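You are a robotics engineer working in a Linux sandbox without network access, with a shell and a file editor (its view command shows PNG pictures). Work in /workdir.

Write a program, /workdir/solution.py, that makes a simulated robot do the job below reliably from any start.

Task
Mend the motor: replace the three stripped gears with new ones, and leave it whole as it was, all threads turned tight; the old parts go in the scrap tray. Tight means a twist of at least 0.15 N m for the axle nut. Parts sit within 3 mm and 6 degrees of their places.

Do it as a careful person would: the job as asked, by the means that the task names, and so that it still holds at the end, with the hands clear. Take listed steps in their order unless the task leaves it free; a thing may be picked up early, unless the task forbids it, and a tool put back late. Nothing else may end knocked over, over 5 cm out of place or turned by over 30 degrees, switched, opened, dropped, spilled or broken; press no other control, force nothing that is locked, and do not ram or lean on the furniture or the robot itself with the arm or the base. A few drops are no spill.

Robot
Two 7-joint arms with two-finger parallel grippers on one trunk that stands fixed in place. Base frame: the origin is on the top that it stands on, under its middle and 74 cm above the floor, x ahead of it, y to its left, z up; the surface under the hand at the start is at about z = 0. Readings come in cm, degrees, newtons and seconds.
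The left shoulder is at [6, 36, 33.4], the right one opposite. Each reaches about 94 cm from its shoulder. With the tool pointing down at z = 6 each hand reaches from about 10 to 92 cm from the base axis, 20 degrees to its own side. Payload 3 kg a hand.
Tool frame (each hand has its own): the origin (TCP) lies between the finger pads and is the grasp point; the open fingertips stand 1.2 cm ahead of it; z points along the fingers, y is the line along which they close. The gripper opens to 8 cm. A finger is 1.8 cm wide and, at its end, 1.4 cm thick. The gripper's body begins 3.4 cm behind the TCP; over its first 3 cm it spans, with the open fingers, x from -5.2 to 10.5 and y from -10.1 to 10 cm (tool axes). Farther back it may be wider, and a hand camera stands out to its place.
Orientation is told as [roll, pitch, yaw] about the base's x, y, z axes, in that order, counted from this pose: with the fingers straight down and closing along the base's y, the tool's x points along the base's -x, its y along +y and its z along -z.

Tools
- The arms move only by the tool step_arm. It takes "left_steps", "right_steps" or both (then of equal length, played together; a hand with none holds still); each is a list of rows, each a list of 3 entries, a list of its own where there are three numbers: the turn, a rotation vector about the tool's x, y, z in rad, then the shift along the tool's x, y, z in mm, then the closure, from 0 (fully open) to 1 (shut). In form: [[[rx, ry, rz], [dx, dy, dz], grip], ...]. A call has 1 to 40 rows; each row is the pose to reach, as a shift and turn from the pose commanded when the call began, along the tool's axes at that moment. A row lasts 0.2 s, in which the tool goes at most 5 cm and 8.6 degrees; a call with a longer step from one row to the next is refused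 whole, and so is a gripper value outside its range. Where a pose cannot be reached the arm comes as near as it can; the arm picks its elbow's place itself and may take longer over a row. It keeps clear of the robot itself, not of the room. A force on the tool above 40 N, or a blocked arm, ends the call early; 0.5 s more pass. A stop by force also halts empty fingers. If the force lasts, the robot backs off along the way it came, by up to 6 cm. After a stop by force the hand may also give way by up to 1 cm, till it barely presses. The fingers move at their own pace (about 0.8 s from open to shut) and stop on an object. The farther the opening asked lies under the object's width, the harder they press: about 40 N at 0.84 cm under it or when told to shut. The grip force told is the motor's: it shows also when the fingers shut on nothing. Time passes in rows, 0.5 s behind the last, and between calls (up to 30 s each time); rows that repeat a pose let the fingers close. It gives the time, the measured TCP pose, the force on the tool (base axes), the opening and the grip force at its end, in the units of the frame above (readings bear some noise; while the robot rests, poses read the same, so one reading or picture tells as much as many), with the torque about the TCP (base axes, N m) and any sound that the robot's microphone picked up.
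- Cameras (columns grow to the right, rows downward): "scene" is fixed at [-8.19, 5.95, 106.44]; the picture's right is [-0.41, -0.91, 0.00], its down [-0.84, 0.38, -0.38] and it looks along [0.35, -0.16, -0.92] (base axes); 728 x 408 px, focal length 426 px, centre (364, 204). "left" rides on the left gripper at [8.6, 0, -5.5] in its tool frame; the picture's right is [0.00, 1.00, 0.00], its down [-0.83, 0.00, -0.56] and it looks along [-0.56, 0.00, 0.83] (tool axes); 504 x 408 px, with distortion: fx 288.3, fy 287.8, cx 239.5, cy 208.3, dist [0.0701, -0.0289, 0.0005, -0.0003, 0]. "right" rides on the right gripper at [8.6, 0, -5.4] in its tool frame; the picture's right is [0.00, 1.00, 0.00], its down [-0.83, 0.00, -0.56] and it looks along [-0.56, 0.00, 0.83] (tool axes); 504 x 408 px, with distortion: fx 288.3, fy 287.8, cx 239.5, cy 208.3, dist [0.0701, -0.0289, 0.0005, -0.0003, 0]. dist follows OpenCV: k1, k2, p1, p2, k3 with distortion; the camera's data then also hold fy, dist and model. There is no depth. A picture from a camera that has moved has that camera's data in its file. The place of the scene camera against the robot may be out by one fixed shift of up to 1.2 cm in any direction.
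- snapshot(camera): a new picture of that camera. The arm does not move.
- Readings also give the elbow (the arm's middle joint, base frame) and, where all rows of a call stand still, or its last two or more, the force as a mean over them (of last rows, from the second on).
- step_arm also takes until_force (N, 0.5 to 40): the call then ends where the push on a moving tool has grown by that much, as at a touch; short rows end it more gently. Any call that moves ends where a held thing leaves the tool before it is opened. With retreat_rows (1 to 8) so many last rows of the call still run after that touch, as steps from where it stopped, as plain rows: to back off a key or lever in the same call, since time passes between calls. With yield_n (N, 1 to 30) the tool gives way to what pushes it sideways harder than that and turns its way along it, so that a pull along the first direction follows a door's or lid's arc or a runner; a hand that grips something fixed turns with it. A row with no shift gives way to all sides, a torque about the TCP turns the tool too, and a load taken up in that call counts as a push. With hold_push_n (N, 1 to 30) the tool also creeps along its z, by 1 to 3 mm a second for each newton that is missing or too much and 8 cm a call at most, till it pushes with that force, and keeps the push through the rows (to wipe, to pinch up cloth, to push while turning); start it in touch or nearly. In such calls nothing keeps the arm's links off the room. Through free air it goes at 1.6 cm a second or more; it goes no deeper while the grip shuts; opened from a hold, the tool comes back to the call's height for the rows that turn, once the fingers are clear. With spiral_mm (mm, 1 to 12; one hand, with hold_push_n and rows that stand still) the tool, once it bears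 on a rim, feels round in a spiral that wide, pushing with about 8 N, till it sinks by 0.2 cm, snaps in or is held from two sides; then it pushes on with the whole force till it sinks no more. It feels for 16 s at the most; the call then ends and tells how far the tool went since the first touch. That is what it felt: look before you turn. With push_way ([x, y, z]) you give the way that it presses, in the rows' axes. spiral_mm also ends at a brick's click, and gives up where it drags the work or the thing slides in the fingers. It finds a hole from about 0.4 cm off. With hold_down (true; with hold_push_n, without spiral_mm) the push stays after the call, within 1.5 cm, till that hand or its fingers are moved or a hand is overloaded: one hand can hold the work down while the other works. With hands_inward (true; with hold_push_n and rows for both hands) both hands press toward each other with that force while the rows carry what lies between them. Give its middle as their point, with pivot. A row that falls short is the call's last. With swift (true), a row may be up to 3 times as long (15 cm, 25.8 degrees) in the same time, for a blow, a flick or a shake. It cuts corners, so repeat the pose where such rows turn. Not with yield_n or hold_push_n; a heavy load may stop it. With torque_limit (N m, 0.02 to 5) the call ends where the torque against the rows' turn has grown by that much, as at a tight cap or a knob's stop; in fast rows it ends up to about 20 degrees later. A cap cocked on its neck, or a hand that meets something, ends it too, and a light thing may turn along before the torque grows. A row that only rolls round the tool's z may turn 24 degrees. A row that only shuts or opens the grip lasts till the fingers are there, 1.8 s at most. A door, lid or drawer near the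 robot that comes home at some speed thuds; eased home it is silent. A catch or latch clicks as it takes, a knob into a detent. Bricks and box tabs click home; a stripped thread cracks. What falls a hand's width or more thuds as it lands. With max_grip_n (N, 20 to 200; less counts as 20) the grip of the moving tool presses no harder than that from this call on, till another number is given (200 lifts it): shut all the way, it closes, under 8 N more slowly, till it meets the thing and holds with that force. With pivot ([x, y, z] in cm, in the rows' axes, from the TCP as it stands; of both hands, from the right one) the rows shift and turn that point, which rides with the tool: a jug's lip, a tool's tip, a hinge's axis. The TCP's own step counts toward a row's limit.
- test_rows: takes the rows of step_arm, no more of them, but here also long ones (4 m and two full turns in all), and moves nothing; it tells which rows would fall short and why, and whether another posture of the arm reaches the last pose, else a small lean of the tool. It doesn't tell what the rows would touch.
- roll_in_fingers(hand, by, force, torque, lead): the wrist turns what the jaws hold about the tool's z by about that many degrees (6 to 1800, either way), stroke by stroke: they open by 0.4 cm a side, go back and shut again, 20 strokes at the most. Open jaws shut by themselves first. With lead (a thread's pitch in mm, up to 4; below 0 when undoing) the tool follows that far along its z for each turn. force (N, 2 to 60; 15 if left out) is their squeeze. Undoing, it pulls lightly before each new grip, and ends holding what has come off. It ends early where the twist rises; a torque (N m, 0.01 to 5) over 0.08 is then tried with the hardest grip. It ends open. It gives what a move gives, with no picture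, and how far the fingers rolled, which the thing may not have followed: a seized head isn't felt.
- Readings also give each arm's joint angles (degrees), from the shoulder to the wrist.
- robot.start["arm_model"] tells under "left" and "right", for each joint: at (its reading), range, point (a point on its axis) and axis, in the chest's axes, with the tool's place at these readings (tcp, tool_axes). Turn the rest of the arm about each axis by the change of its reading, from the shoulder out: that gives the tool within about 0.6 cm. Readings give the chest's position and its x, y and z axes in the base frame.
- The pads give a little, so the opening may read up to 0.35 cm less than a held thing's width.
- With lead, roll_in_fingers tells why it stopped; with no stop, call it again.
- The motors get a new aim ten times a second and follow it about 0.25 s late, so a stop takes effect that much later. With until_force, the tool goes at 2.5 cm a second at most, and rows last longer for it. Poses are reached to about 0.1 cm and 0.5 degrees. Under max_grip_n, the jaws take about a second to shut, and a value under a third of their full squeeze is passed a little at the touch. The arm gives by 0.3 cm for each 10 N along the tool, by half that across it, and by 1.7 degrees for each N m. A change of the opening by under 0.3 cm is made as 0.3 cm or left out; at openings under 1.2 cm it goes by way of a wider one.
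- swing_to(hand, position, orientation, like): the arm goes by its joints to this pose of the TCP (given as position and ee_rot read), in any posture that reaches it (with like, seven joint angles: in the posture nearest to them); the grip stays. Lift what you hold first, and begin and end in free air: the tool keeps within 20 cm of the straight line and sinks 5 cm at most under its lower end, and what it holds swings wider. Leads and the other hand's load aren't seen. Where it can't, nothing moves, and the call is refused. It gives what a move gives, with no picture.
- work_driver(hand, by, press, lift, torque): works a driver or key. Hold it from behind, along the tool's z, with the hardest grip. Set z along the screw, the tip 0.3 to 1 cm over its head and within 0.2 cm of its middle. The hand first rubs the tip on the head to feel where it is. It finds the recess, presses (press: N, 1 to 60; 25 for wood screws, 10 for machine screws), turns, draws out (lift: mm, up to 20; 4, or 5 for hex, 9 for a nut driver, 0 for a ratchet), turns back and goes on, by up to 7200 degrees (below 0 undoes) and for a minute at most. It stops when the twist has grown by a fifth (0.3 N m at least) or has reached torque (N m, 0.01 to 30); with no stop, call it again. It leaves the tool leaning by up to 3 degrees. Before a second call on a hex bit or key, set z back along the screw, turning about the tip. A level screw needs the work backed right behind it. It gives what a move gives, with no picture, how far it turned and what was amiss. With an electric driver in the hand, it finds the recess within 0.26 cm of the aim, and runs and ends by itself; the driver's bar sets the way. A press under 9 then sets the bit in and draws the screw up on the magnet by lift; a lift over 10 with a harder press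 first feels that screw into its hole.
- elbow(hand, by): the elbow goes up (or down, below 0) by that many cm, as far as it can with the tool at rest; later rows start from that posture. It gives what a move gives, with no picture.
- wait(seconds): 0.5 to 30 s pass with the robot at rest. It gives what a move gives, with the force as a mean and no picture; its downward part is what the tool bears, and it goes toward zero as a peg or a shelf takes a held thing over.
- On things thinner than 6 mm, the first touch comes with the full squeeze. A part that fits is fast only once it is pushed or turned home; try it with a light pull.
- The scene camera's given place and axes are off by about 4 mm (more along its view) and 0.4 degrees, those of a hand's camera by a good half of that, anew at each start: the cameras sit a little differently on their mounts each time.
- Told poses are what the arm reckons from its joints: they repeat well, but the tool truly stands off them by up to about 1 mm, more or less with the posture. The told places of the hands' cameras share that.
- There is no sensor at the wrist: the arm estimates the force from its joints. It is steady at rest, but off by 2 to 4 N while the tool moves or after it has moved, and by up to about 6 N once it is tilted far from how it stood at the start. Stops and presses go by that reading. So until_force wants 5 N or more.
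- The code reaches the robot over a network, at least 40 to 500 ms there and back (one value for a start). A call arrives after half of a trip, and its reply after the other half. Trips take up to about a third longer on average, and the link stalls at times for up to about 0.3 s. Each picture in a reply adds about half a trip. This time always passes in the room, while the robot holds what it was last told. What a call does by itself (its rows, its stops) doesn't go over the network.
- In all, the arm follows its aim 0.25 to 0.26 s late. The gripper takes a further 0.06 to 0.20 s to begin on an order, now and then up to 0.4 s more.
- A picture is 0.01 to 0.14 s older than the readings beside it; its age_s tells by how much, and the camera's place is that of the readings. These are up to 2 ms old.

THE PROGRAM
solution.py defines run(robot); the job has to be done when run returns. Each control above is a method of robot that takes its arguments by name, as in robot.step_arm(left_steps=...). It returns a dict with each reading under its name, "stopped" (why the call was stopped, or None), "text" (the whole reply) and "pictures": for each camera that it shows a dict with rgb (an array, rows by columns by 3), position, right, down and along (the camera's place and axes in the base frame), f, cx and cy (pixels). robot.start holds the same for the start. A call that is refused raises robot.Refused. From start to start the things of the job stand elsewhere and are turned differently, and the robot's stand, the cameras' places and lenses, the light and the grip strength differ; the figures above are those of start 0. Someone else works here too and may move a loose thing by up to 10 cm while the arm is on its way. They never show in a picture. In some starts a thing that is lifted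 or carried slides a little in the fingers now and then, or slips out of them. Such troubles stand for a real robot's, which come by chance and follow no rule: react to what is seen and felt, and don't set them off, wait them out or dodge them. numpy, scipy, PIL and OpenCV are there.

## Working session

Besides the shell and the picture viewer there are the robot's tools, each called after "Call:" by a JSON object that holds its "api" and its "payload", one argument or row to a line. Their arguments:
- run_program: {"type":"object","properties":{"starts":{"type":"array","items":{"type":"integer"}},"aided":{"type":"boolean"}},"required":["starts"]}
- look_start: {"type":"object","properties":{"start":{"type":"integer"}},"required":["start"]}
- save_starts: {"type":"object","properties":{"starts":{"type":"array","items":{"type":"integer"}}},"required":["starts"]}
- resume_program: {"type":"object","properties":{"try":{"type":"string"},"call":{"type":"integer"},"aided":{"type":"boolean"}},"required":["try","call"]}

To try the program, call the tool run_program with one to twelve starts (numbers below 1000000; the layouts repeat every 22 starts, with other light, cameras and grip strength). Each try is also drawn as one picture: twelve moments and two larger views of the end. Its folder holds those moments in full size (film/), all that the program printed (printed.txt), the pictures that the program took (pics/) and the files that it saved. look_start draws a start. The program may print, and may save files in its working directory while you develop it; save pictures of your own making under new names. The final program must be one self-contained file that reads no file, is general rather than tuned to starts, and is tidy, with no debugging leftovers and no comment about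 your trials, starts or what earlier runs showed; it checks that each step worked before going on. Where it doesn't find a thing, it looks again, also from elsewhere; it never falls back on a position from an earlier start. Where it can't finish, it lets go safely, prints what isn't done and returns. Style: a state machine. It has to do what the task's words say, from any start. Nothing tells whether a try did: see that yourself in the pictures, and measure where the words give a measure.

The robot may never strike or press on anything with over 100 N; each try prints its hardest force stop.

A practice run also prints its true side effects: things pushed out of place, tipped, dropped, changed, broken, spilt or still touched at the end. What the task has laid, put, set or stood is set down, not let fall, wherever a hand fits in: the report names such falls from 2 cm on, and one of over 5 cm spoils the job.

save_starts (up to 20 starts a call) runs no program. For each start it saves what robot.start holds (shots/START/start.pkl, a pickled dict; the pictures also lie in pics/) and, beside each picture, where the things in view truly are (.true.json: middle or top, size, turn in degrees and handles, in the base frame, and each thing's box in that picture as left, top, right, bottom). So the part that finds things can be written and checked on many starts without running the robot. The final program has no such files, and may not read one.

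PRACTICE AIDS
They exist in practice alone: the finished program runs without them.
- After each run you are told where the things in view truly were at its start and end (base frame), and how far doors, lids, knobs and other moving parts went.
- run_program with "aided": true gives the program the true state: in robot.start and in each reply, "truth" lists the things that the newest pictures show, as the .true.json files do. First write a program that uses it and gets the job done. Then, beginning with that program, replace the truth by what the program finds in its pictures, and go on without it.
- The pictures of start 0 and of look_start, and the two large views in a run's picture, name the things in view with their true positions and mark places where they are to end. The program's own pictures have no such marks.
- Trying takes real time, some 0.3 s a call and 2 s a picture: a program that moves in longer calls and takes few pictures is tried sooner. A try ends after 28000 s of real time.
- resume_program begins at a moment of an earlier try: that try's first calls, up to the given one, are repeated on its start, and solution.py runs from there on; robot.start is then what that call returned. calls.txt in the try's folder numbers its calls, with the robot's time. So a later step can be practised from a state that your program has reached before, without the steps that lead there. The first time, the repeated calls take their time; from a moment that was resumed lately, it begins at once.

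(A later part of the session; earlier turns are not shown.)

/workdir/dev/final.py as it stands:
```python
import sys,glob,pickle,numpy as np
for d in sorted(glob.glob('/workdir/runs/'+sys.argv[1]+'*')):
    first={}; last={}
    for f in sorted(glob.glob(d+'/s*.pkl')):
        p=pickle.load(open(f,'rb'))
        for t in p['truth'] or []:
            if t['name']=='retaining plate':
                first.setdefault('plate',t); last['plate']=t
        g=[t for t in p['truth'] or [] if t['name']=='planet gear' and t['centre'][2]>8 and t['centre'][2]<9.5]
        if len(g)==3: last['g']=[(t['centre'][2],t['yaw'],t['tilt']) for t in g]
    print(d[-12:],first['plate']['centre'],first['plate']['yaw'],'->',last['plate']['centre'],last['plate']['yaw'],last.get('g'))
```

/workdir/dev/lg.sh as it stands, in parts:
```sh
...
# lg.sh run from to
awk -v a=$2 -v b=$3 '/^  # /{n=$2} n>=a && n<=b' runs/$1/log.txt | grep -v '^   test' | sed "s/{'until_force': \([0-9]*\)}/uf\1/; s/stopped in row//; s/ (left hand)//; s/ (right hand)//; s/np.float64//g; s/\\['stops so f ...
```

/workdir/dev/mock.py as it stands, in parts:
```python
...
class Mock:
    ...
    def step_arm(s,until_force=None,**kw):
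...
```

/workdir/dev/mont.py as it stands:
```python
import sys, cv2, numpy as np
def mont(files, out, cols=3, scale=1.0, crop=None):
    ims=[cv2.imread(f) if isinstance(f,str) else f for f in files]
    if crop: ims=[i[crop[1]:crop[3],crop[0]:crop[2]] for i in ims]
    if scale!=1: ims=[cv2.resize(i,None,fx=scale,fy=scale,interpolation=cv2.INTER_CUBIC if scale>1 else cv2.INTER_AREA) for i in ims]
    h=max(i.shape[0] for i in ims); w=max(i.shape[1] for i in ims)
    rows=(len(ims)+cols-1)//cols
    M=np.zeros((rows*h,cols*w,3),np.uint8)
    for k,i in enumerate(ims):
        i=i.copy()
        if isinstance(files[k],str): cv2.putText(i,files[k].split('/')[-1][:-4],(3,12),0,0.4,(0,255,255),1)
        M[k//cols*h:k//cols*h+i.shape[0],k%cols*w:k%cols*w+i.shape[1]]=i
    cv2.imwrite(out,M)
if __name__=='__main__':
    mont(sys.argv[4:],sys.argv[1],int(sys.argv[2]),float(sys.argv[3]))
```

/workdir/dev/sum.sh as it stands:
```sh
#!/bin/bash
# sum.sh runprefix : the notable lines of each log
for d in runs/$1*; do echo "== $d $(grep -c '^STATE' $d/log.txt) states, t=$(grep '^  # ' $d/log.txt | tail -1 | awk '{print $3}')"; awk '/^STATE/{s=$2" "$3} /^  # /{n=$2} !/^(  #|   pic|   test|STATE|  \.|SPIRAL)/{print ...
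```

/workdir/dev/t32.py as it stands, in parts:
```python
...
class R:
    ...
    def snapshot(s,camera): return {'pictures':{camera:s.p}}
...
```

Call:
{"api": "run_program", "payload": {
  "starts": [263,264,265,266,267,268,269,270,271,272,273,244],
  "aided": true
}}

```text
start 263: the program ran to its end; ended at 910 s after 356 calls; force stops 0; side effects: none; picture: runs/038_start263/film.png
truly, at the start (base frame, cm): planet gear middle [23.9, -21.7, 2.9], turned -76.0 degrees; planet gear middle [25.6, -28.9, 2.9], turned -45.0 degrees; planet gear middle [27.4, -36.2, 2.9], turned -14.0 degrees; hub shell middle [15.0, -8.0, 9.0], turned -90.0 degrees; axle nut middle [15.0, -8.0, 14.9], turned -90.0 degrees; mot scrap top [24.0, 13.7, 0.4], turned -80.0 degrees; hub motor leaflet middle [43.9, -4.6, 13.3], turned -89.0 degrees; white lead middle [45.9, -56.0, 0.3]; yellow lead middle [38.2, -57.6, 0.3]; white plug middle [47.9, -65.6, 0.6], turned 0.0 degrees; white plug middle [43.9, -65.6, 0.6], turned 0.0 degrees; yellow plug middle [40.1, -67.1, 0.6], turned 0.0 degrees; green lead middle [30.3, -57.5, 0.3]
truly, at the end (base frame, cm): hub shell middle [15.0, -8.0, 9.0], turned -90.0 degrees; axle spacer middle [15.0, -8.0, 13.6], turned -47.0 degrees; axle nut middle [15.0, -8.0, 14.9], turned -167.0 degrees; stripped gear middle [26.7, 11.9, 1.0], turned 0.0 degrees; stripped gear middle [25.6, 7.0, 1.0], turned -75.0 degrees; stripped gear middle [23.8, 16.2, 1.0], turned -65.0 degrees; mot scrap top [24.0, 13.7, 0.4], turned -80.0 degrees; scrap tray middle [24.0, 13.7, 1.5], turned -80.0 degrees; hub motor leaflet middle [43.9, -4.6, 13.3], turned -89.0 degrees; hub motor core middle [15.0, -8.0, 8.0], turned -90.0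 degrees; yellow t-shirt middle [33.1, 44.1, 3.5], its own corners (two of the hem, then the upper outer ends) [[27.1, 41.7, 0.1], [32.2, 46.4, 0.1], [43.9, 43.1, 0.1], [35.5, 40.3, 0.1]], the middle of its top edge [34.7, 41.9, 7.6], 17% lying open
CAUGHT spacer [-0.05 -0.03  0.94 -0.   -0.   -0.1 ]
The motor is mended.

start 264: the program ran to its end; ended at 988 s after 428 calls; force stops 0; side effects: none; picture: runs/038_start264/film.png
truly, at the start (base frame, cm): planet gear middle [25.6, -20.7, 2.9], turned -96.0 degrees; planet gear middle [24.8, -28.2, 2.9], turned -65.0 degrees; planet gear middle [24.0, -35.6, 2.9], turned -34.0 degrees; hub shell middle [15.0, -8.0, 9.0], turned -90.0 degrees; axle nut middle [15.0, -8.0, 14.9], turned -90.0 degrees; mot scrap top [23.6, 16.8, 0.4], turned -75.0 degrees; hub motor leaflet middle [44.0, -8.0, 13.3], turned -90.0 degrees; white lead middle [45.9, -56.0, 0.3]; yellow lead middle [38.2, -57.6, 0.3]; green lead middle [30.3, -57.5, 0.3]; white plug middle [43.9, -65.6, 0.6], turned 0.0 degrees; white plug middle [47.9, -65.6, 0.6], turned 0.0 degrees; yellow plug middle [40.1, -67.1, 0.6], turned 0.0 degrees
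truly, at the end (base frame, cm): hub shell middle [15.0, -8.0, 9.0], turned -90.0 degrees; axle nut middle [15.0, -8.0, 14.9], turned 11.0 degrees; stripped gear middle [25.1, 12.4, 1.0], turned -90.0 degrees; stripped gear middle [23.2, 19.1, 1.0], turned -90.0 degrees; stripped gear middle [25.1, 12.7, 2.2], turned -80.0 degrees; mot scrap top [23.6, 16.8, 0.4], turned -75.0 degrees; scrap tray middle [23.6, 16.8, 1.5], turned -75.0 degrees; hub motor core middle [15.0, -8.0, 8.0], turned -90.0 degrees; hub motor leaflet middle [44.0, -8.0, 13.3], turned -90.0 degrees; yellow t-shirt middle [33.1, 44.1, 3.5], its own corners (two of the hem, then the upper outer ends) [[27.1, 41.7, 0.1], [32.2, 46.4, 0.1], [43.9, 43.1, 0.1], [35.5, 40.3, 0.1]], the middle of its top edge [34.7, 41.9, 7.6], 17% lying open; gear board middle [24.8, -28.2, 1.5], turned -96.0 degrees
FOUND [ 46.83  28.17   0.     0.     0.   -12.12]
The motor is mended.

start 265: the program ran to its end; ended at 949 s after 380 calls; force stops 0; side effects: none; picture: runs/038_start265/film.png
truly, at the start (base frame, cm): planet gear middle [27.3, -22.9, 2.9], turned -106.0 degrees; planet gear middle [25.2, -30.1, 2.9], turned -75.0 degrees; planet gear middle [23.1, -37.4, 2.9], turned -44.0 degrees; hub shell middle [15.0, -8.0, 9.0], turned -90.0 degrees; axle spacer middle [15.0, -8.0, 13.6], turned -90.0 degrees; axle nut middle [15.0, -8.0, 14.9], turned -90.0 degrees; hub motor leaflet middle [44.4, -8.1, 13.3], turned -89.0 degrees
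truly, at the end (base frame, cm): hub shell middle [15.0, -8.0, 9.0], turned -90.0 degrees; axle spacer middle [15.0, -8.0, 13.6], turned -147.0 degrees; axle nut middle [15.0, -8.0, 14.9], turned -50.0 degrees; stripped gear middle [23.0, 9.7, 1.0], turned 0.0 degrees; stripped gear middle [21.0, 5.3, 1.0], turned -90.0 degrees; stripped gear middle [21.5, 14.7, 1.0], turned -80.0 degrees; mot scrap top [21.4, 12.5, 0.4], turned -94.0 degrees; scrap tray middle [21.4, 12.5, 1.5], turned -94.0 degrees; hub motor core middle [15.0, -8.0, 8.0], turned -90.0 degrees; hub motor leaflet middle [44.4, -8.1, 13.3], turned -89.0 degrees; yellow t-shirt middle [33.1, 44.1, 3.5], its own corners (two of the hem, then the upper outer ends) [[27.1, 41.7, 0.1], [32.2, 46.4, 0.1], [43.9, 43.1, 0.1], [35.6, 40.2, 0.1]], the middle of its top edge [34.7, 41.9, 7.6], 17% lying open
FOUND [56.32 40.59  0.    0.    0.    0.03]
The motor is mended.

start 266: the program ran to its end; ended at 883 s after 351 calls; force stops 0; side effects: none; picture: runs/038_start266/film.png
truly, at the start (base frame, cm): planet gear middle [23.8, -20.5, 2.9], turned -95.0 degrees; planet gear middle [23.2, -28.0, 2.9], turned -64.0 degrees; planet gear middle [22.5, -35.5, 2.9], turned -33.0 degrees; hub shell middle [15.0, -8.0, 9.0], turned -90.0 degrees; axle nut middle [15.0, -8.0, 14.9], turned -90.0 degrees; mot scrap top [22.0, 15.1, 0.4], turned -82.0 degrees; hub motor leaflet middle [44.2, -6.6, 13.3], turned -94.0 degrees; yellow lead middle [38.2, -57.6, 0.3]; white lead middle [45.9, -56.0, 0.3]; green lead middle [30.3, -57.5, 0.3]; white plug middle [43.9, -65.6, 0.6], turned 0.0 degrees; yellow plug middle [40.1, -67.1, 0.6], turned 0.0 degrees; yellow plug middle [36.1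, -67.1, 0.6], turned 0.0 degrees; white plug middle [47.9, -65.6, 0.6], turned 0.0 degrees; green plug middle [32.3, -67.1, 0.6], turned 0.0 degrees; blue lead middle [22.6, -57.6, 0.3]
truly, at the end (base frame, cm): hub shell middle [15.0, -8.0, 9.0], turned -90.0 degrees; stripped gear middle [22.8, 10.3, 1.0], turned -90.0 degrees; stripped gear middle [22.1, 15.1, 1.0], turned -75.0 degrees; stripped gear middle [19.3, 19.6, 1.0], turned -20.0 degrees; mot scrap top [22.0, 15.1, 0.4], turned -82.0 degrees; scrap tray middle [22.0, 15.1, 1.5], turned -82.0 degrees; hub motor core middle [15.0, -8.0, 8.0], turned -90.0 degrees; hub motor leaflet middle [44.2, -6.6, 13.3], turned -94.0 degrees; gear board middle [23.2, -28.0, 1.5], turned -95.0 degrees
The motor is mended.

start 267: the program ran to its end; ended at 1134 s after 438 calls; force stops 1, the hardest at 40 N; side effects: none; picture: runs/038_start267/film.png
truly, at the start (base frame, cm): planet gear middle [21.3, -15.4, 2.9], turned -92.0 degrees; planet gear middle [21.0, -22.9, 2.9], turned -61.0 degrees; planet gear middle [20.8, -30.3, 2.9], turned -30.0 degrees; hub shell middle [15.0, 2.0, 9.0], turned -90.0 degrees; axle nut middle [15.0, 2.0, 14.9], turned -90.0 degrees; mot scrap top [19.9, 27.4, 0.4], turned -97.0 degrees; hub motor leaflet middle [44.1, 2.6, 13.3], turned -75.0 degrees
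truly, at the end (base frame, cm): hub shell middle [15.0, 2.0, 9.0], turned -90.0 degrees; axle nut middle [15.0, 2.0, 14.9], turned 70.0 degrees; stripped gear middle [19.3, 22.4, 1.0], turned -90.0 degrees; stripped gear middle [23.7, 30.7, 1.0], turned -16.0 degrees; stripped gear middle [19.2, 23.0, 2.2], turned -66.0 degrees; mot scrap top [19.9, 27.4, 0.4], turned -97.0 degrees; scrap tray middle [19.9, 27.4, 1.5], turned -97.0 degrees; hub motor core middle [15.0, 2.0, 8.0], turned -90.0 degrees; hub motor leaflet middle [44.1, 2.6, 13.3], turned -75.0 degrees; yellow t-shirt middle [33.1, 54.1, 3.5], its own corners (two of the hem, then the upper outer ends) [[27.1, 51.7, 0.1], [32.2, 56.4, 0.1], [43.9, 53.1, 0.1], [35.6, 50.2, 0.1]], the middle of its top edge [34.7, 51.9, 7.6], 17% lying open
AGAIN axle nut [ 0.01 -0.03 -0.15 -0.3  -0.1  -0.3 ]
The motor is mended.

start 268: the program ran to its end; ended at 999 s after 356 calls; force stops 0; side effects: none; picture: runs/038_start268/film.png
truly, at the start (base frame, cm): planet gear middle [23.6, -14.4, 2.9], turned -95.0 degrees; planet gear middle [22.9, -21.8, 2.9], turned -64.0 degrees; planet gear middle [22.2, -29.3, 2.9], turned -33.0 degrees; hub shell middle [15.0, 2.0, 9.0], turned -90.0 degrees; axle nut middle [15.0, 2.0, 14.9], turned -90.0 degrees; mot scrap top [24.6, 22.5, 0.4], turned -101.0 degrees; hub motor leaflet middle [44.0, 2.0, 13.3], turned -90.0 degrees; white lead middle [45.9, -46.0, 0.3]
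truly, at the end (base frame, cm): hub shell middle [15.0, 2.0, 9.0], turned -90.0 degrees; axle nut middle [15.0, 2.0, 14.9], turned 72.0 degrees; stripped gear middle [25.8, 19.7, 1.0], turned -15.0 degrees; stripped gear middle [25.0, 25.1, 1.0], turned -45.0 degrees; stripped gear middle [23.5, 15.7, 1.0], turned -95.0 degrees; mot scrap top [24.6, 22.5, 0.4], turned -101.0 degrees; hub motor core middle [15.0, 2.0, 8.0], turned -90.0 degrees; scrap tray middle [24.6, 22.5, 1.5], turned -101.0 degrees; hub motor leaflet middle [44.0, 2.0, 13.3], turned -90.0 degrees; gear board middle [22.9, -21.8, 1.5], turned -95.0 degrees
SPIRAL new gear [ 0.05  0.02 -0.13 -0.19 -0.4   0.26]
The motor is mended.

start 269: the program ran to its end; ended at 967 s after 368 calls; force stops 0; side effects: none; picture: runs/038_start269/film.png
truly, at the start (base frame, cm): planet gear middle [27.3, -24.5, 2.9], turned -103.0 degrees; planet gear middle [25.7, -31.8, 2.9], turned -72.0 degrees; planet gear middle [24.0, -39.1, 2.9], turned -41.0 degrees; hub shell middle [15.0, -8.0, 9.0], turned -90.0 degrees; axle nut middle [15.0, -8.0, 14.9], turned -90.0 degrees; mot scrap top [23.1, 17.3, 0.4], turned -88.0 degrees; hub motor leaflet middle [45.1, -6.3, 13.3], turned -85.0 degrees; gear board middle [25.7, -31.8, 1.5], turned -103.0 degrees; green lead middle [30.3, -57.5, 0.3]; yellow lead middle [38.2, -57.6, 0.3]; white lead middle [45.9, -56.0, 0.3]; blue lead middle [22.6, -57.6, 0.3]; green plug middle [32.3, -67.1, 0.6], turned 0.0 degrees; yellow plug middle [36.1, -67.1, 0.6], turned 0.0 degrees; white plug middle [43.9, -65.6, 0.6], turned 0.0 degrees; green plug middle [28.3, -67.1, 0.6], turned 0.0 degrees
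truly, at the end (base frame, cm): hub shell middle [15.0, -8.0, 9.0], turned -90.0 degrees; axle nut middle [15.0, -8.0, 14.9], turned -50.0 degrees; stripped gear middle [23.3, 11.9, 1.0], turned -90.0 degrees; stripped gear middle [26.5, 18.9, 1.0], turned 0.0 degrees; stripped gear middle [21.1, 19.0, 1.0], turned -5.0 degrees; mot scrap top [23.1, 17.2, 0.4], turned -88.0 degrees; scrap tray middle [23.1, 17.2, 1.5], turned -88.0 degrees; hub motor core middle [15.0, -8.0, 8.0], turned -90.0 degrees; hub motor leaflet middle [45.1, -6.3, 13.3], turned -85.0 degrees; yellow t-shirt middle [33.1, 44.1, 3.5], its own corners (two of the hem, then the upper outer ends) [[27.1, 41.7, 0.1], [32.2, 46.4, 0.1], [43.9, 43.1, 0.1], [35.5, 40.3, 0.1]], the middle of its top edge [34.7, 41.9, 7.6], 17% lying open
SPIRAL new gear [-0.01 -0.   -0.16  0.11  0.4  -0.  ]
The motor is mended.

start 270: the program ran to its end; ended at 873 s after 355 calls; force stops 0; side effects: none; picture: runs/038_start270/film.png
truly, at the start (base frame, cm): planet gear middle [24.9, -26.1, 2.9], turned -82.0 degrees; planet gear middle [26.0, -33.6, 2.9], turned -51.0 degrees; planet gear middle [27.0, -41.0, 2.9], turned -20.0 degrees; hub shell middle [15.0, -8.0, 9.0], turned -90.0 degrees; axle nut middle [15.0, -8.0, 14.9], turned -90.0 degrees; mot scrap top [20.5, 17.9, 0.4], turned -106.0 degrees; hub motor leaflet middle [44.4, -8.2, 13.3], turned -90.0 degrees; yellow lead middle [38.2, -57.6, 0.3]; green lead middle [30.3, -57.5, 0.3]; white lead middle [45.9, -56.0, 0.3]; gear board middle [26.0, -33.6, 1.5], turned -82.0 degrees; blue lead middle [22.6, -57.6, 0.3]; white plug middle [43.9, -65.6, 0.6], turned 0.0 degrees; yellow plug middle [36.1, -67.1, 0.6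], turned 0.0 degrees; yellow plug middle [40.1, -67.1, 0.6], turned 0.0 degrees; green plug middle [32.3, -67.1, 0.6], turned 0.0 degrees
truly, at the end (base frame, cm): hub shell middle [15.0, -8.0, 9.0], turned -90.0 degrees; axle nut middle [15.0, -8.0, 14.9], turned -108.0 degrees; stripped gear middle [21.2, 14.8, 1.0], turned -30.0 degrees; stripped gear middle [18.6, 11.2, 1.0], turned -105.0 degrees; stripped gear middle [21.1, 20.2, 1.0], turned -65.0 degrees; mot scrap top [20.5, 17.9, 0.4], turned -106.0 degrees; scrap tray middle [20.5, 17.9, 1.5], turned -106.0 degrees; hub motor core middle [15.0, -8.0, 8.0], turned -90.0 degrees; hub motor leaflet middle [44.4, -8.2, 13.3], turned -90.0 degrees; yellow t-shirt middle [33.1, 44.1, 3.5], its own corners (two of the hem, then the upper outer ends) [[27.1, 41.7, 0.1], [32.2, 46.4, 0.1], [43.9, 43.1, 0.1], [35.5, 40.3, 0.1]], the middle of its top edge [34.7, 41.9, 7.6], 17% lying open
CAUGHT new gear [ 0.01  0.1   0.5  -0.29 -0.2   0.57]
The motor is mended.

start 271: the program ran to its end; ended at 894 s after 355 calls; force stops 0; side effects: none; picture: runs/038_start271/film.png
truly, at the start (base frame, cm): planet gear middle [27.0, -22.8, 2.9], turned -100.0 degrees; planet gear middle [25.7, -30.2, 2.9], turned -69.0 degrees; planet gear middle [24.4, -37.6, 2.9], turned -38.0 degrees; hub shell middle [15.0, -8.0, 9.0], turned -90.0 degrees; axle spacer middle [15.0, -8.0, 13.6], turned -90.0 degrees; axle nut middle [15.0, -8.0, 14.9], turned -90.0 degrees; hub motor leaflet middle [43.8, -6.0, 13.3], turned -91.0 degrees; white lead middle [45.9, -56.0, 0.3]; yellow lead middle [38.2, -57.6, 0.3]; green lead middle [30.3, -57.5, 0.3]
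truly, at the end (base frame, cm): hub shell middle [15.0, -8.0, 9.0], turned -90.0 degrees; axle spacer middle [15.0, -8.0, 13.6], turned -65.0 degrees; axle nut middle [15.0, -8.0, 14.9], turned -108.0 degrees; stripped gear middle [20.2, 13.9, 1.0], turned -30.0 degrees; stripped gear middle [15.4, 11.3, 1.0], turned -119.0 degrees; stripped gear middle [18.9, 19.8, 1.0], turned -35.0 degrees; mot scrap top [18.2, 17.6, 0.4], turned -115.0 degrees; scrap tray middle [18.2, 17.6, 1.5], turned -115.0 degrees; hub motor core middle [15.0, -8.0, 8.0], turned -90.0 degrees; hub motor leaflet middle [43.8, -6.0, 13.3], turned -91.0 degrees
AGAIN new gear [ 0.04  0.02 -0.13  0.1   0.1  -0.34]
The motor is mended.

start 272: the program ran to its end; ended at 949 s after 353 calls; force stops 1, the hardest at 40 N; side effects: none; picture: runs/038_start272/film.png
truly, at the start (base frame, cm): planet gear middle [22.4, -14.7, 2.9], turned -88.0 degrees; planet gear middle [22.7, -22.2, 2.9], turned -57.0 degrees; planet gear middle [23.0, -29.7, 2.9], turned -26.0 degrees; hub shell middle [15.0, 2.0, 9.0], turned -90.0 degrees; axle nut middle [15.0, 2.0, 14.9], turned -90.0 degrees; mot scrap top [24.4, 27.1, 0.4], turned -101.0 degrees; hub motor leaflet middle [45.4, 4.9, 13.3], turned -91.0 degrees; white lead middle [45.9, -46.0, 0.3]; yellow lead middle [38.2, -47.6, 0.3]
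truly, at the end (base frame, cm): hub shell middle [15.0, 2.0, 9.0], turned -90.0 degrees; axle nut middle [15.0, 2.0, 14.9], turned 71.0 degrees; stripped gear middle [25.7, 23.8, 1.0], turned -15.0 degrees; stripped gear middle [23.2, 19.7, 1.0], turned -90.0 degrees; stripped gear middle [24.9, 29.3, 1.0], turned -66.0 degrees; mot scrap top [24.4, 27.1, 0.4], turned -101.0 degrees; scrap tray middle [24.4, 27.1, 1.5], turned -101.0 degrees; hub motor core middle [15.0, 2.0, 8.0], turned -90.0 degrees; hub motor leaflet middle [45.4, 4.9, 13.3], turned -91.0 degrees; yellow t-shirt middle [33.1, 54.1, 3.5], its own corners (two of the hem, then the upper outer ends) [[27.1, 51.7, 0.1], [32.2, 56.4, 0.1], [43.9, 53.1, 0.1], [35.5, 50.3, 0.1]], the middle of its top edge [34.7, 51.9, 7.6], 17% lying open
HARD roll_in_fingers [' the hardest at 40 N']
The motor is mended.

start 273: the program ran to its end; ended at 882 s after 353 calls; force stops 0; side effects: none; picture: runs/038_start273/film.png
truly, at the start (base frame, cm): planet gear middle [22.9, -20.7, 2.9], turned -93.0 degrees; planet gear middle [22.5, -28.2, 2.9], turned -62.0 degrees; hub shell middle [15.0, -8.0, 9.0], turned -90.0 degrees; axle nut middle [15.0, -8.0, 14.9], turned -90.0 degrees; mot scrap top [22.4, 16.1, 0.4], turned -98.0 degrees; hub motor leaflet middle [43.0, -7.0, 13.3], turned -88.0 degrees; yellow lead middle [38.2, -57.6, 0.3]; green lead middle [30.3, -57.5, 0.3]; white lead middle [45.9, -56.0, 0.3]; white plug middle [43.9, -65.6, 0.6], turned 0.0 degrees; yellow plug middle [36.1, -67.1, 0.6], turned 0.0 degrees; yellow plug middle [40.1, -67.1, 0.6], turned 0.0 degrees; green plug middle [32.3, -67.1, 0.6], turned 0.0 degrees; white plug middle [47.9,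 -65.6, 0.6], turned 0.0 degrees; green plug middle [28.3, -67.1, 0.6], turned 0.0 degrees
truly, at the end (base frame, cm): hub shell middle [15.0, -8.0, 9.0], turned -90.0 degrees; axle nut middle [15.0, -8.0, 14.9], turned -51.0 degrees; stripped gear middle [21.4, 8.9, 1.0], turned -105.0 degrees; stripped gear middle [24.1, 17.8, 1.0], turned -15.0 degrees; stripped gear middle [18.4, 16.2, 1.0], turned -5.0 degrees; mot scrap top [22.4, 16.1, 0.4], turned -98.0 degrees; scrap tray middle [22.4, 16.1, 1.5], turned -98.0 degrees; hub motor core middle [15.0, -8.0, 8.0], turned -90.0 degrees; hub motor leaflet middle [43.0, -7.0, 13.3], turned -88.0 degrees; gear board middle [22.5, -28.2, 1.5], turned -93.0 degrees; yellow t-shirt middle [33.1, 44.1, 3.5], its own corners (two of the hem, then the upper outer ends) [[27.1, 41.7, 0.1], [32.2, 46.4, 0.1], [43.9, 43.1, 0.1], [35.5, 40.3, 0.1]], the middle of its top edge [34.7, 41.9, 7.6], 17% lying open
AGAIN new gear [-0.06 -0.02 -0.18  0.11 -0.21 -0.17]
The motor is mended.

start 244: the program ran to its end; ended at 870 s after 353 calls; force stops 0; side effects: none; picture: runs/038_start244/film.png
truly, at the start (base frame, cm): planet gear middle [23.8, -20.5, 2.9], turned -95.0 degrees; planet gear middle [23.2, -28.0, 2.9], turned -64.0 degrees; planet gear middle [22.5, -35.5, 2.9], turned -33.0 degrees; hub shell middle [15.0, -8.0, 9.0], turned -90.0 degrees; axle nut middle [15.0, -8.0, 14.9], turned -90.0 degrees; mot scrap top [22.0, 15.1, 0.4], turned -82.0 degrees; hub motor leaflet middle [44.2, -6.6, 13.3], turned -94.0 degrees; yellow lead middle [38.2, -57.6, 0.3]; green lead middle [30.3, -57.5, 0.3]; white lead middle [45.9, -56.0, 0.3]; gear board middle [23.2, -28.0, 1.5],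 turned -95.0 degrees; blue lead middle [22.6, -57.6, 0.3]; yellow plug middle [36.1, -67.1, 0.6], turned 0.0 degrees; green plug middle [32.3, -67.1, 0.6], turned 0.0 degrees; white plug middle [43.9, -65.6, 0.6], turned 0.0 degrees; yellow plug middle [40.1, -67.1, 0.6], turned 0.0 degrees
truly, at the end (base frame, cm): hub shell middle [15.0, -8.0, 9.0], turned -90.0 degrees; axle nut middle [15.0, -8.0, 14.9], turned -110.0 degrees; stripped gear middle [22.8, 10.6, 1.0], turned -90.0 degrees; stripped gear middle [21.8, 17.6, 1.0], turned -91.0 degrees; stripped gear middle [22.8, 10.7, 2.2], turned -80.0 degrees; mot scrap top [22.0, 15.1, 0.4], turned -82.0 degrees; scrap tray middle [22.0, 15.1, 1.5], turned -82.0 degrees; hub motor core middle [15.0, -8.0, 8.0], turned -90.0 degrees; hub motor leaflet middle [44.2, -6.6, 13.3], turned -94.0 degrees; gear board middle [23.2, -28.0, 1.5], turned -95.0 degrees; yellow t-shirt middle [33.1, 44.1, 3.5], its own corners (two of the hem, then the upper outer ends) [[27.1, 41.7, 0.1], [32.2, 46.4, 0.1], [43.9, 43.1, 0.1], [35.5, 40.3, 0.1]], the middle of its top edge [34.7, 41.9, 7.6], 17% lying open
AGAIN new gear [-0.05 -0.04 -0.18  0.2   0.1   0.13]
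The motor is mended.
```

```bash
cd /workdir; dev/sum.sh 038 150; for s in 244 263 264 265 266 267 268 269 270 271 272 273; do python dev/final.py 038_start$s; done 2>&1 | cut -c1-160
```

```text
== runs/038_start244 113 states, t=870.1
  [245 fit new] AGAIN new gear [-0.05 -0.04 -0.18  0.2   0.1   0.13]
  [353 finish ] The motor is mended.
  [353 finish ] real seconds 1538
== runs/038_start263 113 states, t=910.0
  [202 fit new] AGAIN new gear [-0.04 -0.01 -0.12 -0.2   0.2  -0.27]
  [203 fit new] AGAIN new gear [-0.04 -0.01 -0.13  0.1  -0.1  -0.17]
  [247 fit new] AGAIN new gear [ 0.06  0.03 -0.12  0.2   0.19  0.09]
  [323 fit spacer] CAUGHT spacer [-0.05 -0.03  0.94 -0.   -0.   -0.1 ]
  [356 finish ] The motor is mended.
  [356 finish ] real seconds 1590
== runs/038_start264 131 states, t=988.1
  [47 set_aside axle] TUMBLED IN HAND 0.1359375297317143 [ 55.43  30.18   4.    16.42  -6.52 -56.67]
  [47 set_aside axle] set_aside: the part is not seen in the fingers
  [51 recover axle] recover: the part has left the fingers
  [63 search axle] FOUND [ 56.48  29.92   0.     0.     0.   -64.27]
  [212 scrap stripped] scrap: something lies in the way
  [269 fit new] AGAIN new gear [ 0.07  0.04 -0.14 -0.    0.01 -0.07]
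  [292 fit new] AGAIN new gear [ 0.01  0.04 -0.17 -0.11  0.1  -0.02]
  [386 fit axle] fit: the part has left the fingers
  [399 search axle] FOUND [ 46.83  28.17   0.     0.     0.   -12.12]
  [428 finish ] The motor is mended.
  [428 finish ] real seconds 1647
== runs/038_start265 117 states, t=948.5
  [247 fit new] AGAIN new gear [ 0.02 -0.03 -0.13  0.11  0.1  -0.18]
  [248 fit new] AGAIN new gear [-0.   -0.01 -0.11  0.01 -0.3   0.32]
  [313 grasp spacer] grasp: the part has left the fingers
  [328 search spacer] FOUND [56.32 40.59  0.    0.    0.    0.03]
  [380 finish ] The motor is mended.
  [380 finish ] real seconds 1588
== runs/038_start266 113 states, t=882.8
  [351 finish ] The motor is mended.
  [351 finish ] real seconds 1530
== runs/038_start267 136 states, t=1133.8
  [68 set_aside spacer] set_aside: the part has left the fingers
  [78 search spacer] FOUND [ 49.01  43.32   0.     0.     0.   -72.23]
  [214 lift new] lift: the part has left the fingers
  [226 search new] FOUND [ 21.39 -15.47   2.37   0.     0.    14.66]
  [244 fit new] AGAIN new gear [-0.01 -0.01 -0.13  0.1   0.2   0.14]
  [308 fit new] AGAIN new gear [ 0.05  0.07 -0.1  -0.1  -0.11  0.28]
  [309 fit new] AGAIN new gear [ 0.03  0.08 -0.11 -0.1  -0.11  0.28]
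  [309 fit new] HARD step_arm [' the hardest at 40 N']
  [324 lift retaining] lift: the part has left the fingers
  [338 search retaining] FOUND [  58.13   48.08    0.      0.      0.   -106.83]
  [406 fit spacer] AGAIN spacer [ 0.02 -0.03 -0.07 -0.2   0.1  -0.1 ]
  [427 fit axle] AGAIN axle nut [ 0.01 -0.03 -0.15 -0.3  -0.1  -0.3 ]
  [438 finish ] The motor is mended.
  [438 finish ] real seconds 1854
== runs/038_start268 113 states, t=999.2
  [247 fit new] AGAIN new gear [ 0.07  0.05 -0.15 -0.39  0.1  -0.24]
  [248 fit new] AGAIN new gear [ 0.05  0.02 -0.13 -0.19 -0.4   0.26]
  [356 finish ] The motor is mended.
  [356 finish ] real seconds 1657
== runs/038_start269 116 states, t=967.3
  [139 scrap stripped] scrap: something lies in the way
  [142 carry stripped] TUMBLED IN HAND 0.4866837501900347 [  23.31    9.31    8.25   34.44   -5.62 -171.09]
  [257 fit new] AGAIN new gear [ 0.03 -0.05 -0.06  0.11 -0.3  -0.  ]
  [258 fit new] AGAIN new gear [-0.01 -0.   -0.16  0.11  0.4  -0.  ]
  [368 finish ] The motor is mended.
  [368 finish ] real seconds 1714
== runs/038_start270 113 states, t=872.7
  [248 fit new] AGAIN new gear [ 0.03  0.02 -0.21  0.21  0.   -0.23]
  [250 fit new] CAUGHT new gear [ 0.01  0.1   0.5  -0.29 -0.2   0.57]
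  [355 finish ] The motor is mended.
  [355 finish ] real seconds 1554
== runs/038_start271 113 states, t=894.0
  [247 fit new] AGAIN new gear [ 0.04  0.02 -0.13  0.1   0.1  -0.34]
  [355 finish ] The motor is mended.
  [355 finish ] real seconds 1654
== runs/038_start272 113 states, t=948.6
  [200 fit new] AGAIN new gear [-0.   -0.04 -0.11  0.12  0.29 -0.1 ]
  [201 fit new] AGAIN new gear [-0.05  0.01 -0.15  0.02  0.19  0.3 ]
  [247 fit new] AGAIN new gear [ 0.04  0.03 -0.19  0.11  0.09  0.14]
  [343 screw_on axle] HARD roll_in_fingers [' the hardest at 40 N']
  [353 finish ] The motor is mended.
  [353 finish ] real seconds 1663
== runs/038_start273 113 states, t=882.3
  [198 fit new] AGAIN new gear [-0.06 -0.02 -0.18  0.11 -0.21 -0.17]
  [353 finish ] The motor is mended.
  [353 finish ] real seconds 1572
038_start244 [14.2, -8.0, 10.3] -90.0 -> [14.1, -8.0, 10.3] -90.0 [(8.9, -34.0, 0), (8.9, 7.0, 0), (8.9, 166.0, 0)]
038_start263 [14.1, -8.0, 10.3] -90.0 -> [14.2, -8.0, 10.3] -89.0 [(8.9, 20.0, 0), (8.9, 20.0, 0), (8.9, 166.0, 0)]
038_start264 [14.2, -8.0, 10.3] -90.0 -> [14.1, -8.0, 10.3] -90.0 [(8.9, -34.0, 0), (8.9, -7.0, 0), (8.9, 166.0, 0)]
038_start265 [14.1, -8.0, 10.3] -90.0 -> [14.2, -8.0, 10.3] -90.0 [(8.9, -153.0, 0), (8.9, -7.0, 0), (8.9, 166.0, 0)]
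038_start266 [14.1, -8.0, 10.3] -90.0 -> [14.1, -8.0, 10.3] -90.0 [(8.9, -34.0, 0), (8.9, 7.0, 0), (8.9, 167.0, 0)]
038_start267 [14.1, 2.0, 10.3] -90.0 -> [14.1, 2.0, 10.3] -90.0 [(8.9, -153.0, 0), (8.9, -6.0, 0), (8.9, -167.0, 0)]
038_start268 [14.2, 2.0, 10.3] -90.0 -> [14.1, 2.0, 10.3] -90.0 [(8.9, -167.0, 0), (8.9, -7.0, 0), (8.9, 153.0, 0)]
038_start269 [14.1, -8.0, 10.3] -90.0 -> [14.2, -8.0, 10.3] -90.0 [(8.9, -180.0, 0), (8.9, 7.0, 0), (8.9, 180.0, 0)]
038_start270 [14.2, -8.0, 10.3] -90.0 -> [14.1, -8.0, 10.3] -90.0 [(8.9, -140.0, 0), (8.9, 20.0, 0), (8.9, 179.0, 0)]
038_start271 [14.2, -8.0, 10.3] -90.0 -> [14.1, -8.0, 10.3] -90.0 [(8.9, -140.0, 0), (8.9, -6.0, 0), (8.9, -180.0, 0)]
038_start272 [14.2, 2.0, 10.3] -90.0 -> [14.1, 2.0, 10.3] -90.0 [(8.9, -166.0, 0), (8.9, 7.0, 0), (8.9, 153.0, 0)]
038_start273 [14.2, -8.0, 10.3] -90.0 -> [14.1, -8.0, 10.3] -90.0 [(8.9, -19.0, 0), (8.9, 7.0, 0), (8.9, 167.0, 0)]
```

```bash
cd /workdir && cp -r src src_v8 && cat > solution.py <<'EOF'
import numpy as np, cv2
def show(r):
    print('\n'.join(l for l in r['text'].split('\n') if not l.startswith(('right', 'chest'))))
    print('-----')
def run(robot):
    show(robot.start)
    still=[[[0,0,0],[0,0,0],1]]*3
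    r=robot.step_arm(left_steps=still, hold_push_n=8, spiral_mm=3, push_way=[0.007,-0.0035,1])
    show(r)
    for cam in ('scene','right','left'):
        p=robot.snapshot(camera=cam)['pictures'][cam]
        cv2.imwrite(f'x_{cam}.png', p['rgb'][...,::-1])
    for k in range(4):
        r=robot.step_arm(left_steps=[[[0,0,0],[0,0,0.5],1]]*3)
        show(r)
EOF
```

```text
(no output)
```

Call:
{"api": "resume_program", "payload": {
  "try": "037_start262",
  "call": 269,
  "aided": true
}}

```text
start 262: the program ran to its end; ended at 604 s after 8 calls; force stops 3, the hardest at 46 N; side effects: mot gear2 is still touched; picture: runs/039_start262/film.png
truly, at the start (base frame, cm): planet gear middle [22.2, -13.9, 2.9], turned -98.0 degrees; planet gear middle [21.3, -21.3, 2.9], turned -67.0 degrees; planet gear middle [20.3, -28.8, 2.9], turned -36.0 degrees; hub shell middle [15.0, 2.0, 9.0], turned -90.0 degrees; axle nut middle [15.0, 2.0, 14.9], turned -90.0 degrees; mot scrap top [24.0, 25.9, 0.4], turned -94.0 degrees; hub motor leaflet middle [42.8, 4.1, 13.3], turned -90.0 degrees; white lead middle [45.9, -46.0, 0.3]
truly, at the end (base frame, cm): planet gear middle [11.6, 2.0, 8.9], turned -166.0 degrees; planet gear middle [16.7, -0.9, 8.9], turned -6.0 degrees; planet gear middle [16.7, 4.9, 8.9], turned -74.0 degrees; retaining plate middle [53.5, 57.2, 0.7], turned -36.0 degrees; hub shell middle [42.1, 36.0, 4.0], turned -60.0 degrees; axle spacer middle [51.6, 50.1, 0.7], turned -43.0 degrees; axle nut middle [54.0, 44.0, 0.6], turned -140.0 degrees; stripped gear middle [25.4, 22.7, 1.0], turned -1.0 degrees; stripped gear middle [23.4, 18.6, 1.0], turned -90.0 degrees; stripped gear middle [24.1, 28.1, 1.0], turned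 -65.0 degrees; mot scrap top [24.0, 25.9, 0.4], turned -94.0 degrees; hub motor core middle [15.0, 2.0, 8.0], turned -90.0 degrees; scrap tray middle [24.0, 25.9, 1.5], turned -94.0 degrees; hub motor leaflet middle [42.8, 4.1, 13.3], turned -90.0 degrees; gear board middle [21.3, -21.3, 1.5], turned -98.0 degrees
 about the tool's z of: [330.0, -40.0]
the left tool went since the first touch: [-0.01, 0.09, -1.99]
hardest press of base, trunk or arm so far: 44 N
stops so far: 2, the hardest at 46 N
stopped in row 3 (left hand): the force on the tool passed its limit at 46 N (the readings are from after the stop); the commanded pose is now the measured one
-----
t: 601.0
left_position: [16.61, 4.8, 9.53]
left_ee_rot: [0.0, 0.1, 56.2]
left_force: [-0.7, -0.9, 4.0]
left_mean force: [-0.48, -0.96, 2.02]
left_torque: [0.14, 0.05, 0.12]
left_grip_width: 4.21
left_grip_force: 35.2
left_joint angles: [4.1, -7.8, 74.9, 167.4, 28.0, 16.4, 108.1]
left_elbow: [3.31, 28.21, 65.01]
left joints allow a turn about the tool's z of: [330.0, -40.0]
hardest press of base, trunk or arm so far: 44 N
stops so far: 2, the hardest at 46 N
-----
t: 602.1
left_position: [16.59, 4.83, 9.53]
left_ee_rot: [0.0, 0.1, 56.1]
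left_force: [2.0, -0.6, 5.2]
left_mean force: [-1.91, 1.77, 9.4]
left_torque: [-0.01, -0.07, 0.32]
left_grip_width: 4.2
left_grip_force: 35.6
left_joint angles: [2.1, -8.8, 77.8, 167.2, 31.0, 16.9, 105.9]
left_elbow: [2.6, 28.11, 64.91]
left joints allow a turn about the tool's z of: [330.0, -40.0]
hardest press of base, trunk or arm so far: 44 N
stops so far: 3, the hardest at 46 N
stopped in row 3 (left hand): the force on the tool passed its limit at 40 N (the readings are from after the stop); the commanded pose is now the measured one
-----
t: 603.2
left_position: [16.6, 4.8, 9.54]
left_ee_rot: [-0.1, 0.0, 56.2]
left_force: [0.2, -0.9, -1.2]
left_mean force: [0.12, -0.44, 0.05]
left_torque: [-0.03, 0.09, 0.28]
left_grip_width: 4.2
left_grip_force: 35.1
left_joint angles: [1.1, -9.3, 79.1, 167.1, 32.4, 17.2, 105.1]
left_elbow: [2.29, 28.0, 64.81]
left joints allow a turn about the tool's z of: [330.0, -40.0]
hardest press of base, trunk or arm so far: 44 N
stops so far: 3, the hardest at 46 N
-----
t: 604.1
left_position: [16.62, 4.8, 9.57]
left_ee_rot: [0.1, 0.0, 56.2]
left_force: [-0.5, 1.3, -0.2]
left_torque: [0.0, 0.32, 0.34]
left_grip_width: 4.2
left_grip_force: 34.8
left_joint angles: [1.1, -9.5, 79.1, 166.9, 32.6, 17.6, 104.8]
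left_elbow: [2.2, 28.0, 64.79]
left joints allow a turn about the tool's z of: [330.0, -40.0]
hardest press of base, trunk or arm so far: 44 N
stops so far: 4, the hardest at 46 N
stopped in row 2 (left hand): the force on the tool passed its limit at 40 N (the readings are from after the stop); the commanded pose is now the measured one
-----
```

```bash
cd /workdir && head -40 runs/039_start262/printed.txt | cut -c1-200; ls runs/039_start262 runs/039_start262/pics; python dev/mont.py v/m.png 2 1.0 runs/039_start262/x_scene.png runs/039_start262/x_right.png runs/039_start262/x_left.png
```

```text
t: 593.8
left_position: [16.62, 4.75, 11.56]
left_ee_rot: [0.2, -0.4, 56.4]
left_force: [-1.0, 2.1, 1.9]
left_torque: [0.05, -0.04, 0.4]
left_grip_width: 4.2
left_grip_force: 35.1
left_joint angles: [14.0, -15.5, 67.1, 166.6, 36.4, 24.2, 102.7]
left_elbow: [-1.01, 29.91, 64.7]
left joints allow a turn about the tool's z of: [330.0, -40.0]
hardest press of base, trunk or arm so far: 44 N
stops so far: 1
stopped in row 9 (left hand): the force on the tool changed by as much as was asked; the commanded pose now lies on the row's line, as far along as the tool got
-----
t: 598.1
left_position: [16.62, 4.83, 9.56]
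left_ee_rot: [0.1, 0.2, 56.5]
left_force: [1.0, -0.3, -0.2]
left_mean force: [-0.23, -0.14, 4.12]
left_torque: [-0.11, 0.05, 0.26]
left_grip_width: 4.2
left_grip_force: 34.8
left_joint angles: [4.6, -8.0, 74.5, 167.4, 28.7, 16.5, 107.8]
left_elbow: [3.19, 28.3, 65.01]
left joints allow a turn about the tool's z of: [330.0, -40.0]
the left tool went since the first touch: [-0.01, 0.09, -1.99]
hardest press of base, trunk or arm so far: 44 N
stops so far: 2, the hardest at 46 N
stopped in row 3 (left hand): the force on the tool passed its limit at 46 N (the readings are from after the stop); the commanded pose is now the measured one
-----
t: 601.0
left_position: [16.61, 4.8, 9.53]
left_ee_rot: [0.0, 0.1, 56.2]
left_force: [-0.7, -0.9, 4.0]
left_mean force: [-0.48, -0.96, 2.02]
left_torque: [0.14, 0.05, 0.12]
left_grip_width: 4.21
left_grip_force: 35.2
left_joint angles: [4.1, -7.8, 74.9, 167.4, 28.0, 16.4, 108.1]
left_elbow: [3.31, 28.21, 65.01]
runs/039_start262:
calls.txt
film
film.png
pics
printed.txt
solution.py
x_left.png
x_right.png
x_scene.png

runs/039_start262/pics:
300_scene.json
300_scene.png
301_right.json
301_right.png
302_left.json
302_left.png
```

View /workdir/runs/039_start262/film.png

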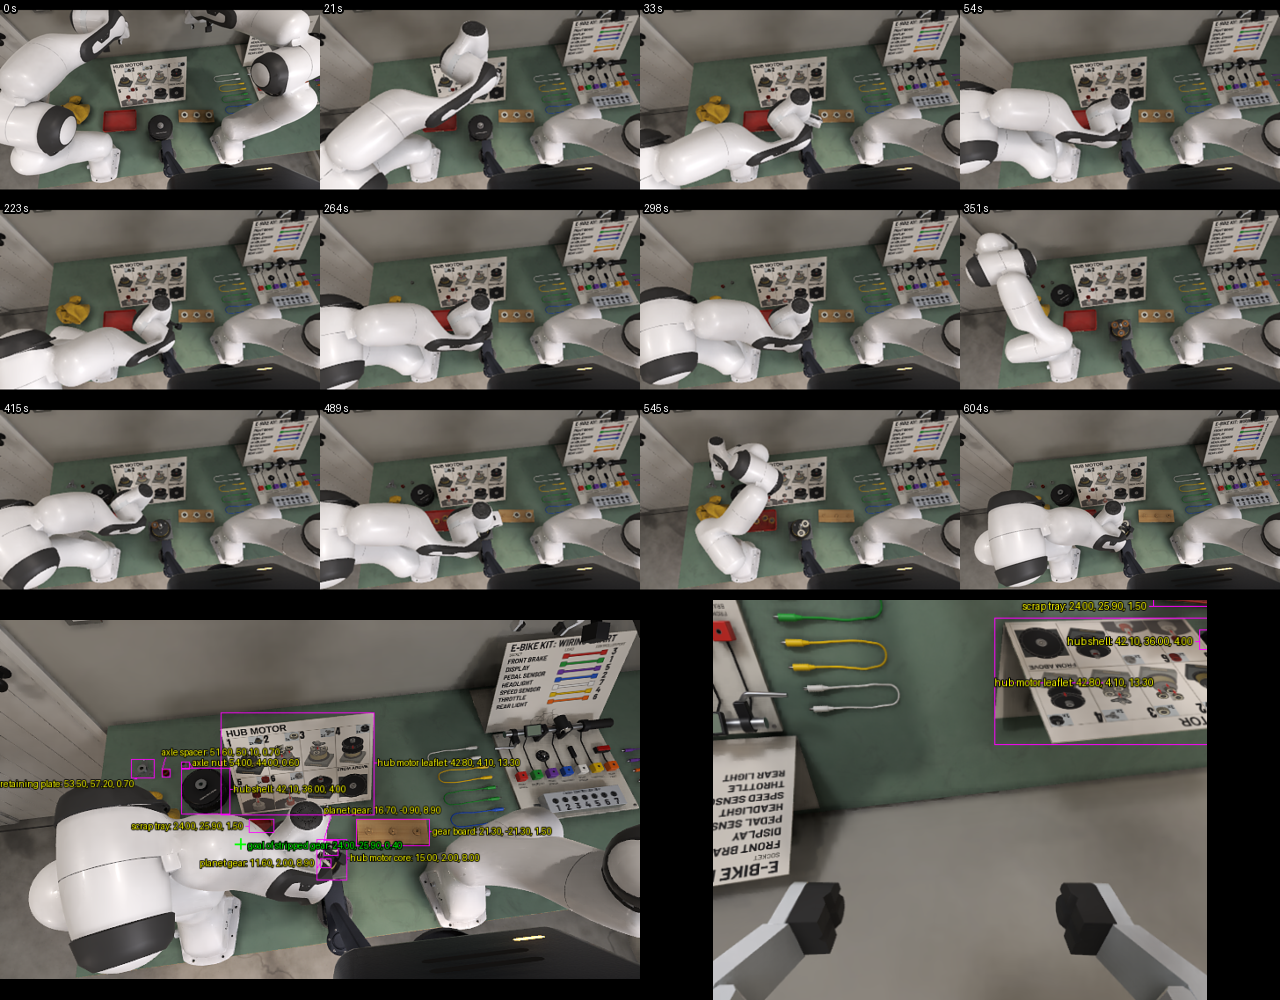

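```bash
cd /workdir && grep -n "leant\|blocked" runs/03[3-8]*/log.txt | sed 's/np.float64//g; s/stopped in row//; s/; the commanded.*//; s/runs.//; s/.log.txt//' | cut -c1-260 | head -30
```

```text
033_start174:427:  # 327 753.3 r1029  {'until_force': 7} [39.98,34.14,1.5] [0.2,0.0,-93.7] [-1.7,-2.1,1.0] 3.38 [35.7,21.7,-17.8,156.3,66.5,7.1,-141.0]  ['the left forearm leant on something, up to 10 N']
033_start207:287:  # 226 630.6 r855   [60.14,35.76,7.76] [-0.2,-18.6,90.1] [0.2,0.0,0.1] 4.21 [-105.8,-64.1,111.9,123.1,58.6,47.9,61.2]  ['the left forearm leant on something, up to 18 N']
033_start207:290:  # 228 632.6 r858   [60.45,35.65,7.51] [-0.7,-18.2,90.3] [-0.6,-0.1,0.5] 4.21 [-106.3,-64.1,112.4,122.7,59.3,47.4,61.1] STOP  2 (left hand): the arm was blocked (forearm on something outside) ['the left forearm leant on something, up to 41 N'
033_start207:291:set_aside:  2 (left hand): the arm was blocked (forearm on something outside)
033_start207:294:  # 231 635.5 r863   [60.37,35.62,9.51] [-0.7,-18.2,90.3] [0.4,-0.3,-0.2] 4.21 [-104.7,-62.8,109.8,123.5,57.5,49.0,61.4]  ['the left forearm leant on something, up to 5 N', 'hardest press of base, trunk or arm so far: 39 N', 'stops so far: 1']
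037_start262:307:  # 245 552.2 r990  {'until_force': 6} [60.4,49.7,1.54] [-0.3,-19.0,90.3] [-1.4,0.0,-1.2] 4.22 [-131.0,-61.5,126.0,119.7,58.0,32.2,49.2] STOP  13 (left hand): the arm was blocked (forearm on something outside) ['the left forearm leant on somet
037_start262:308:  # 246 553.9 r992   [60.38,49.74,1.49] [-0.4,-19.0,90.3] [-1.4,-0.1,-0.8] 5.42 [-131.1,-61.5,126.1,119.7,58.2,32.0,49.0]  ['the left forearm leant on something, up to 10 N']
037_start262:309:  # 247 555.2 r993   [60.35,49.79,7.42] [-0.3,-19.0,90.3] [-1.4,-1.2,-1.0] 5.42 [-125.7,-57.0,118.3,122.9,53.5,36.8,50.0]  ['the left forearm leant on something, up to 7 N']
```

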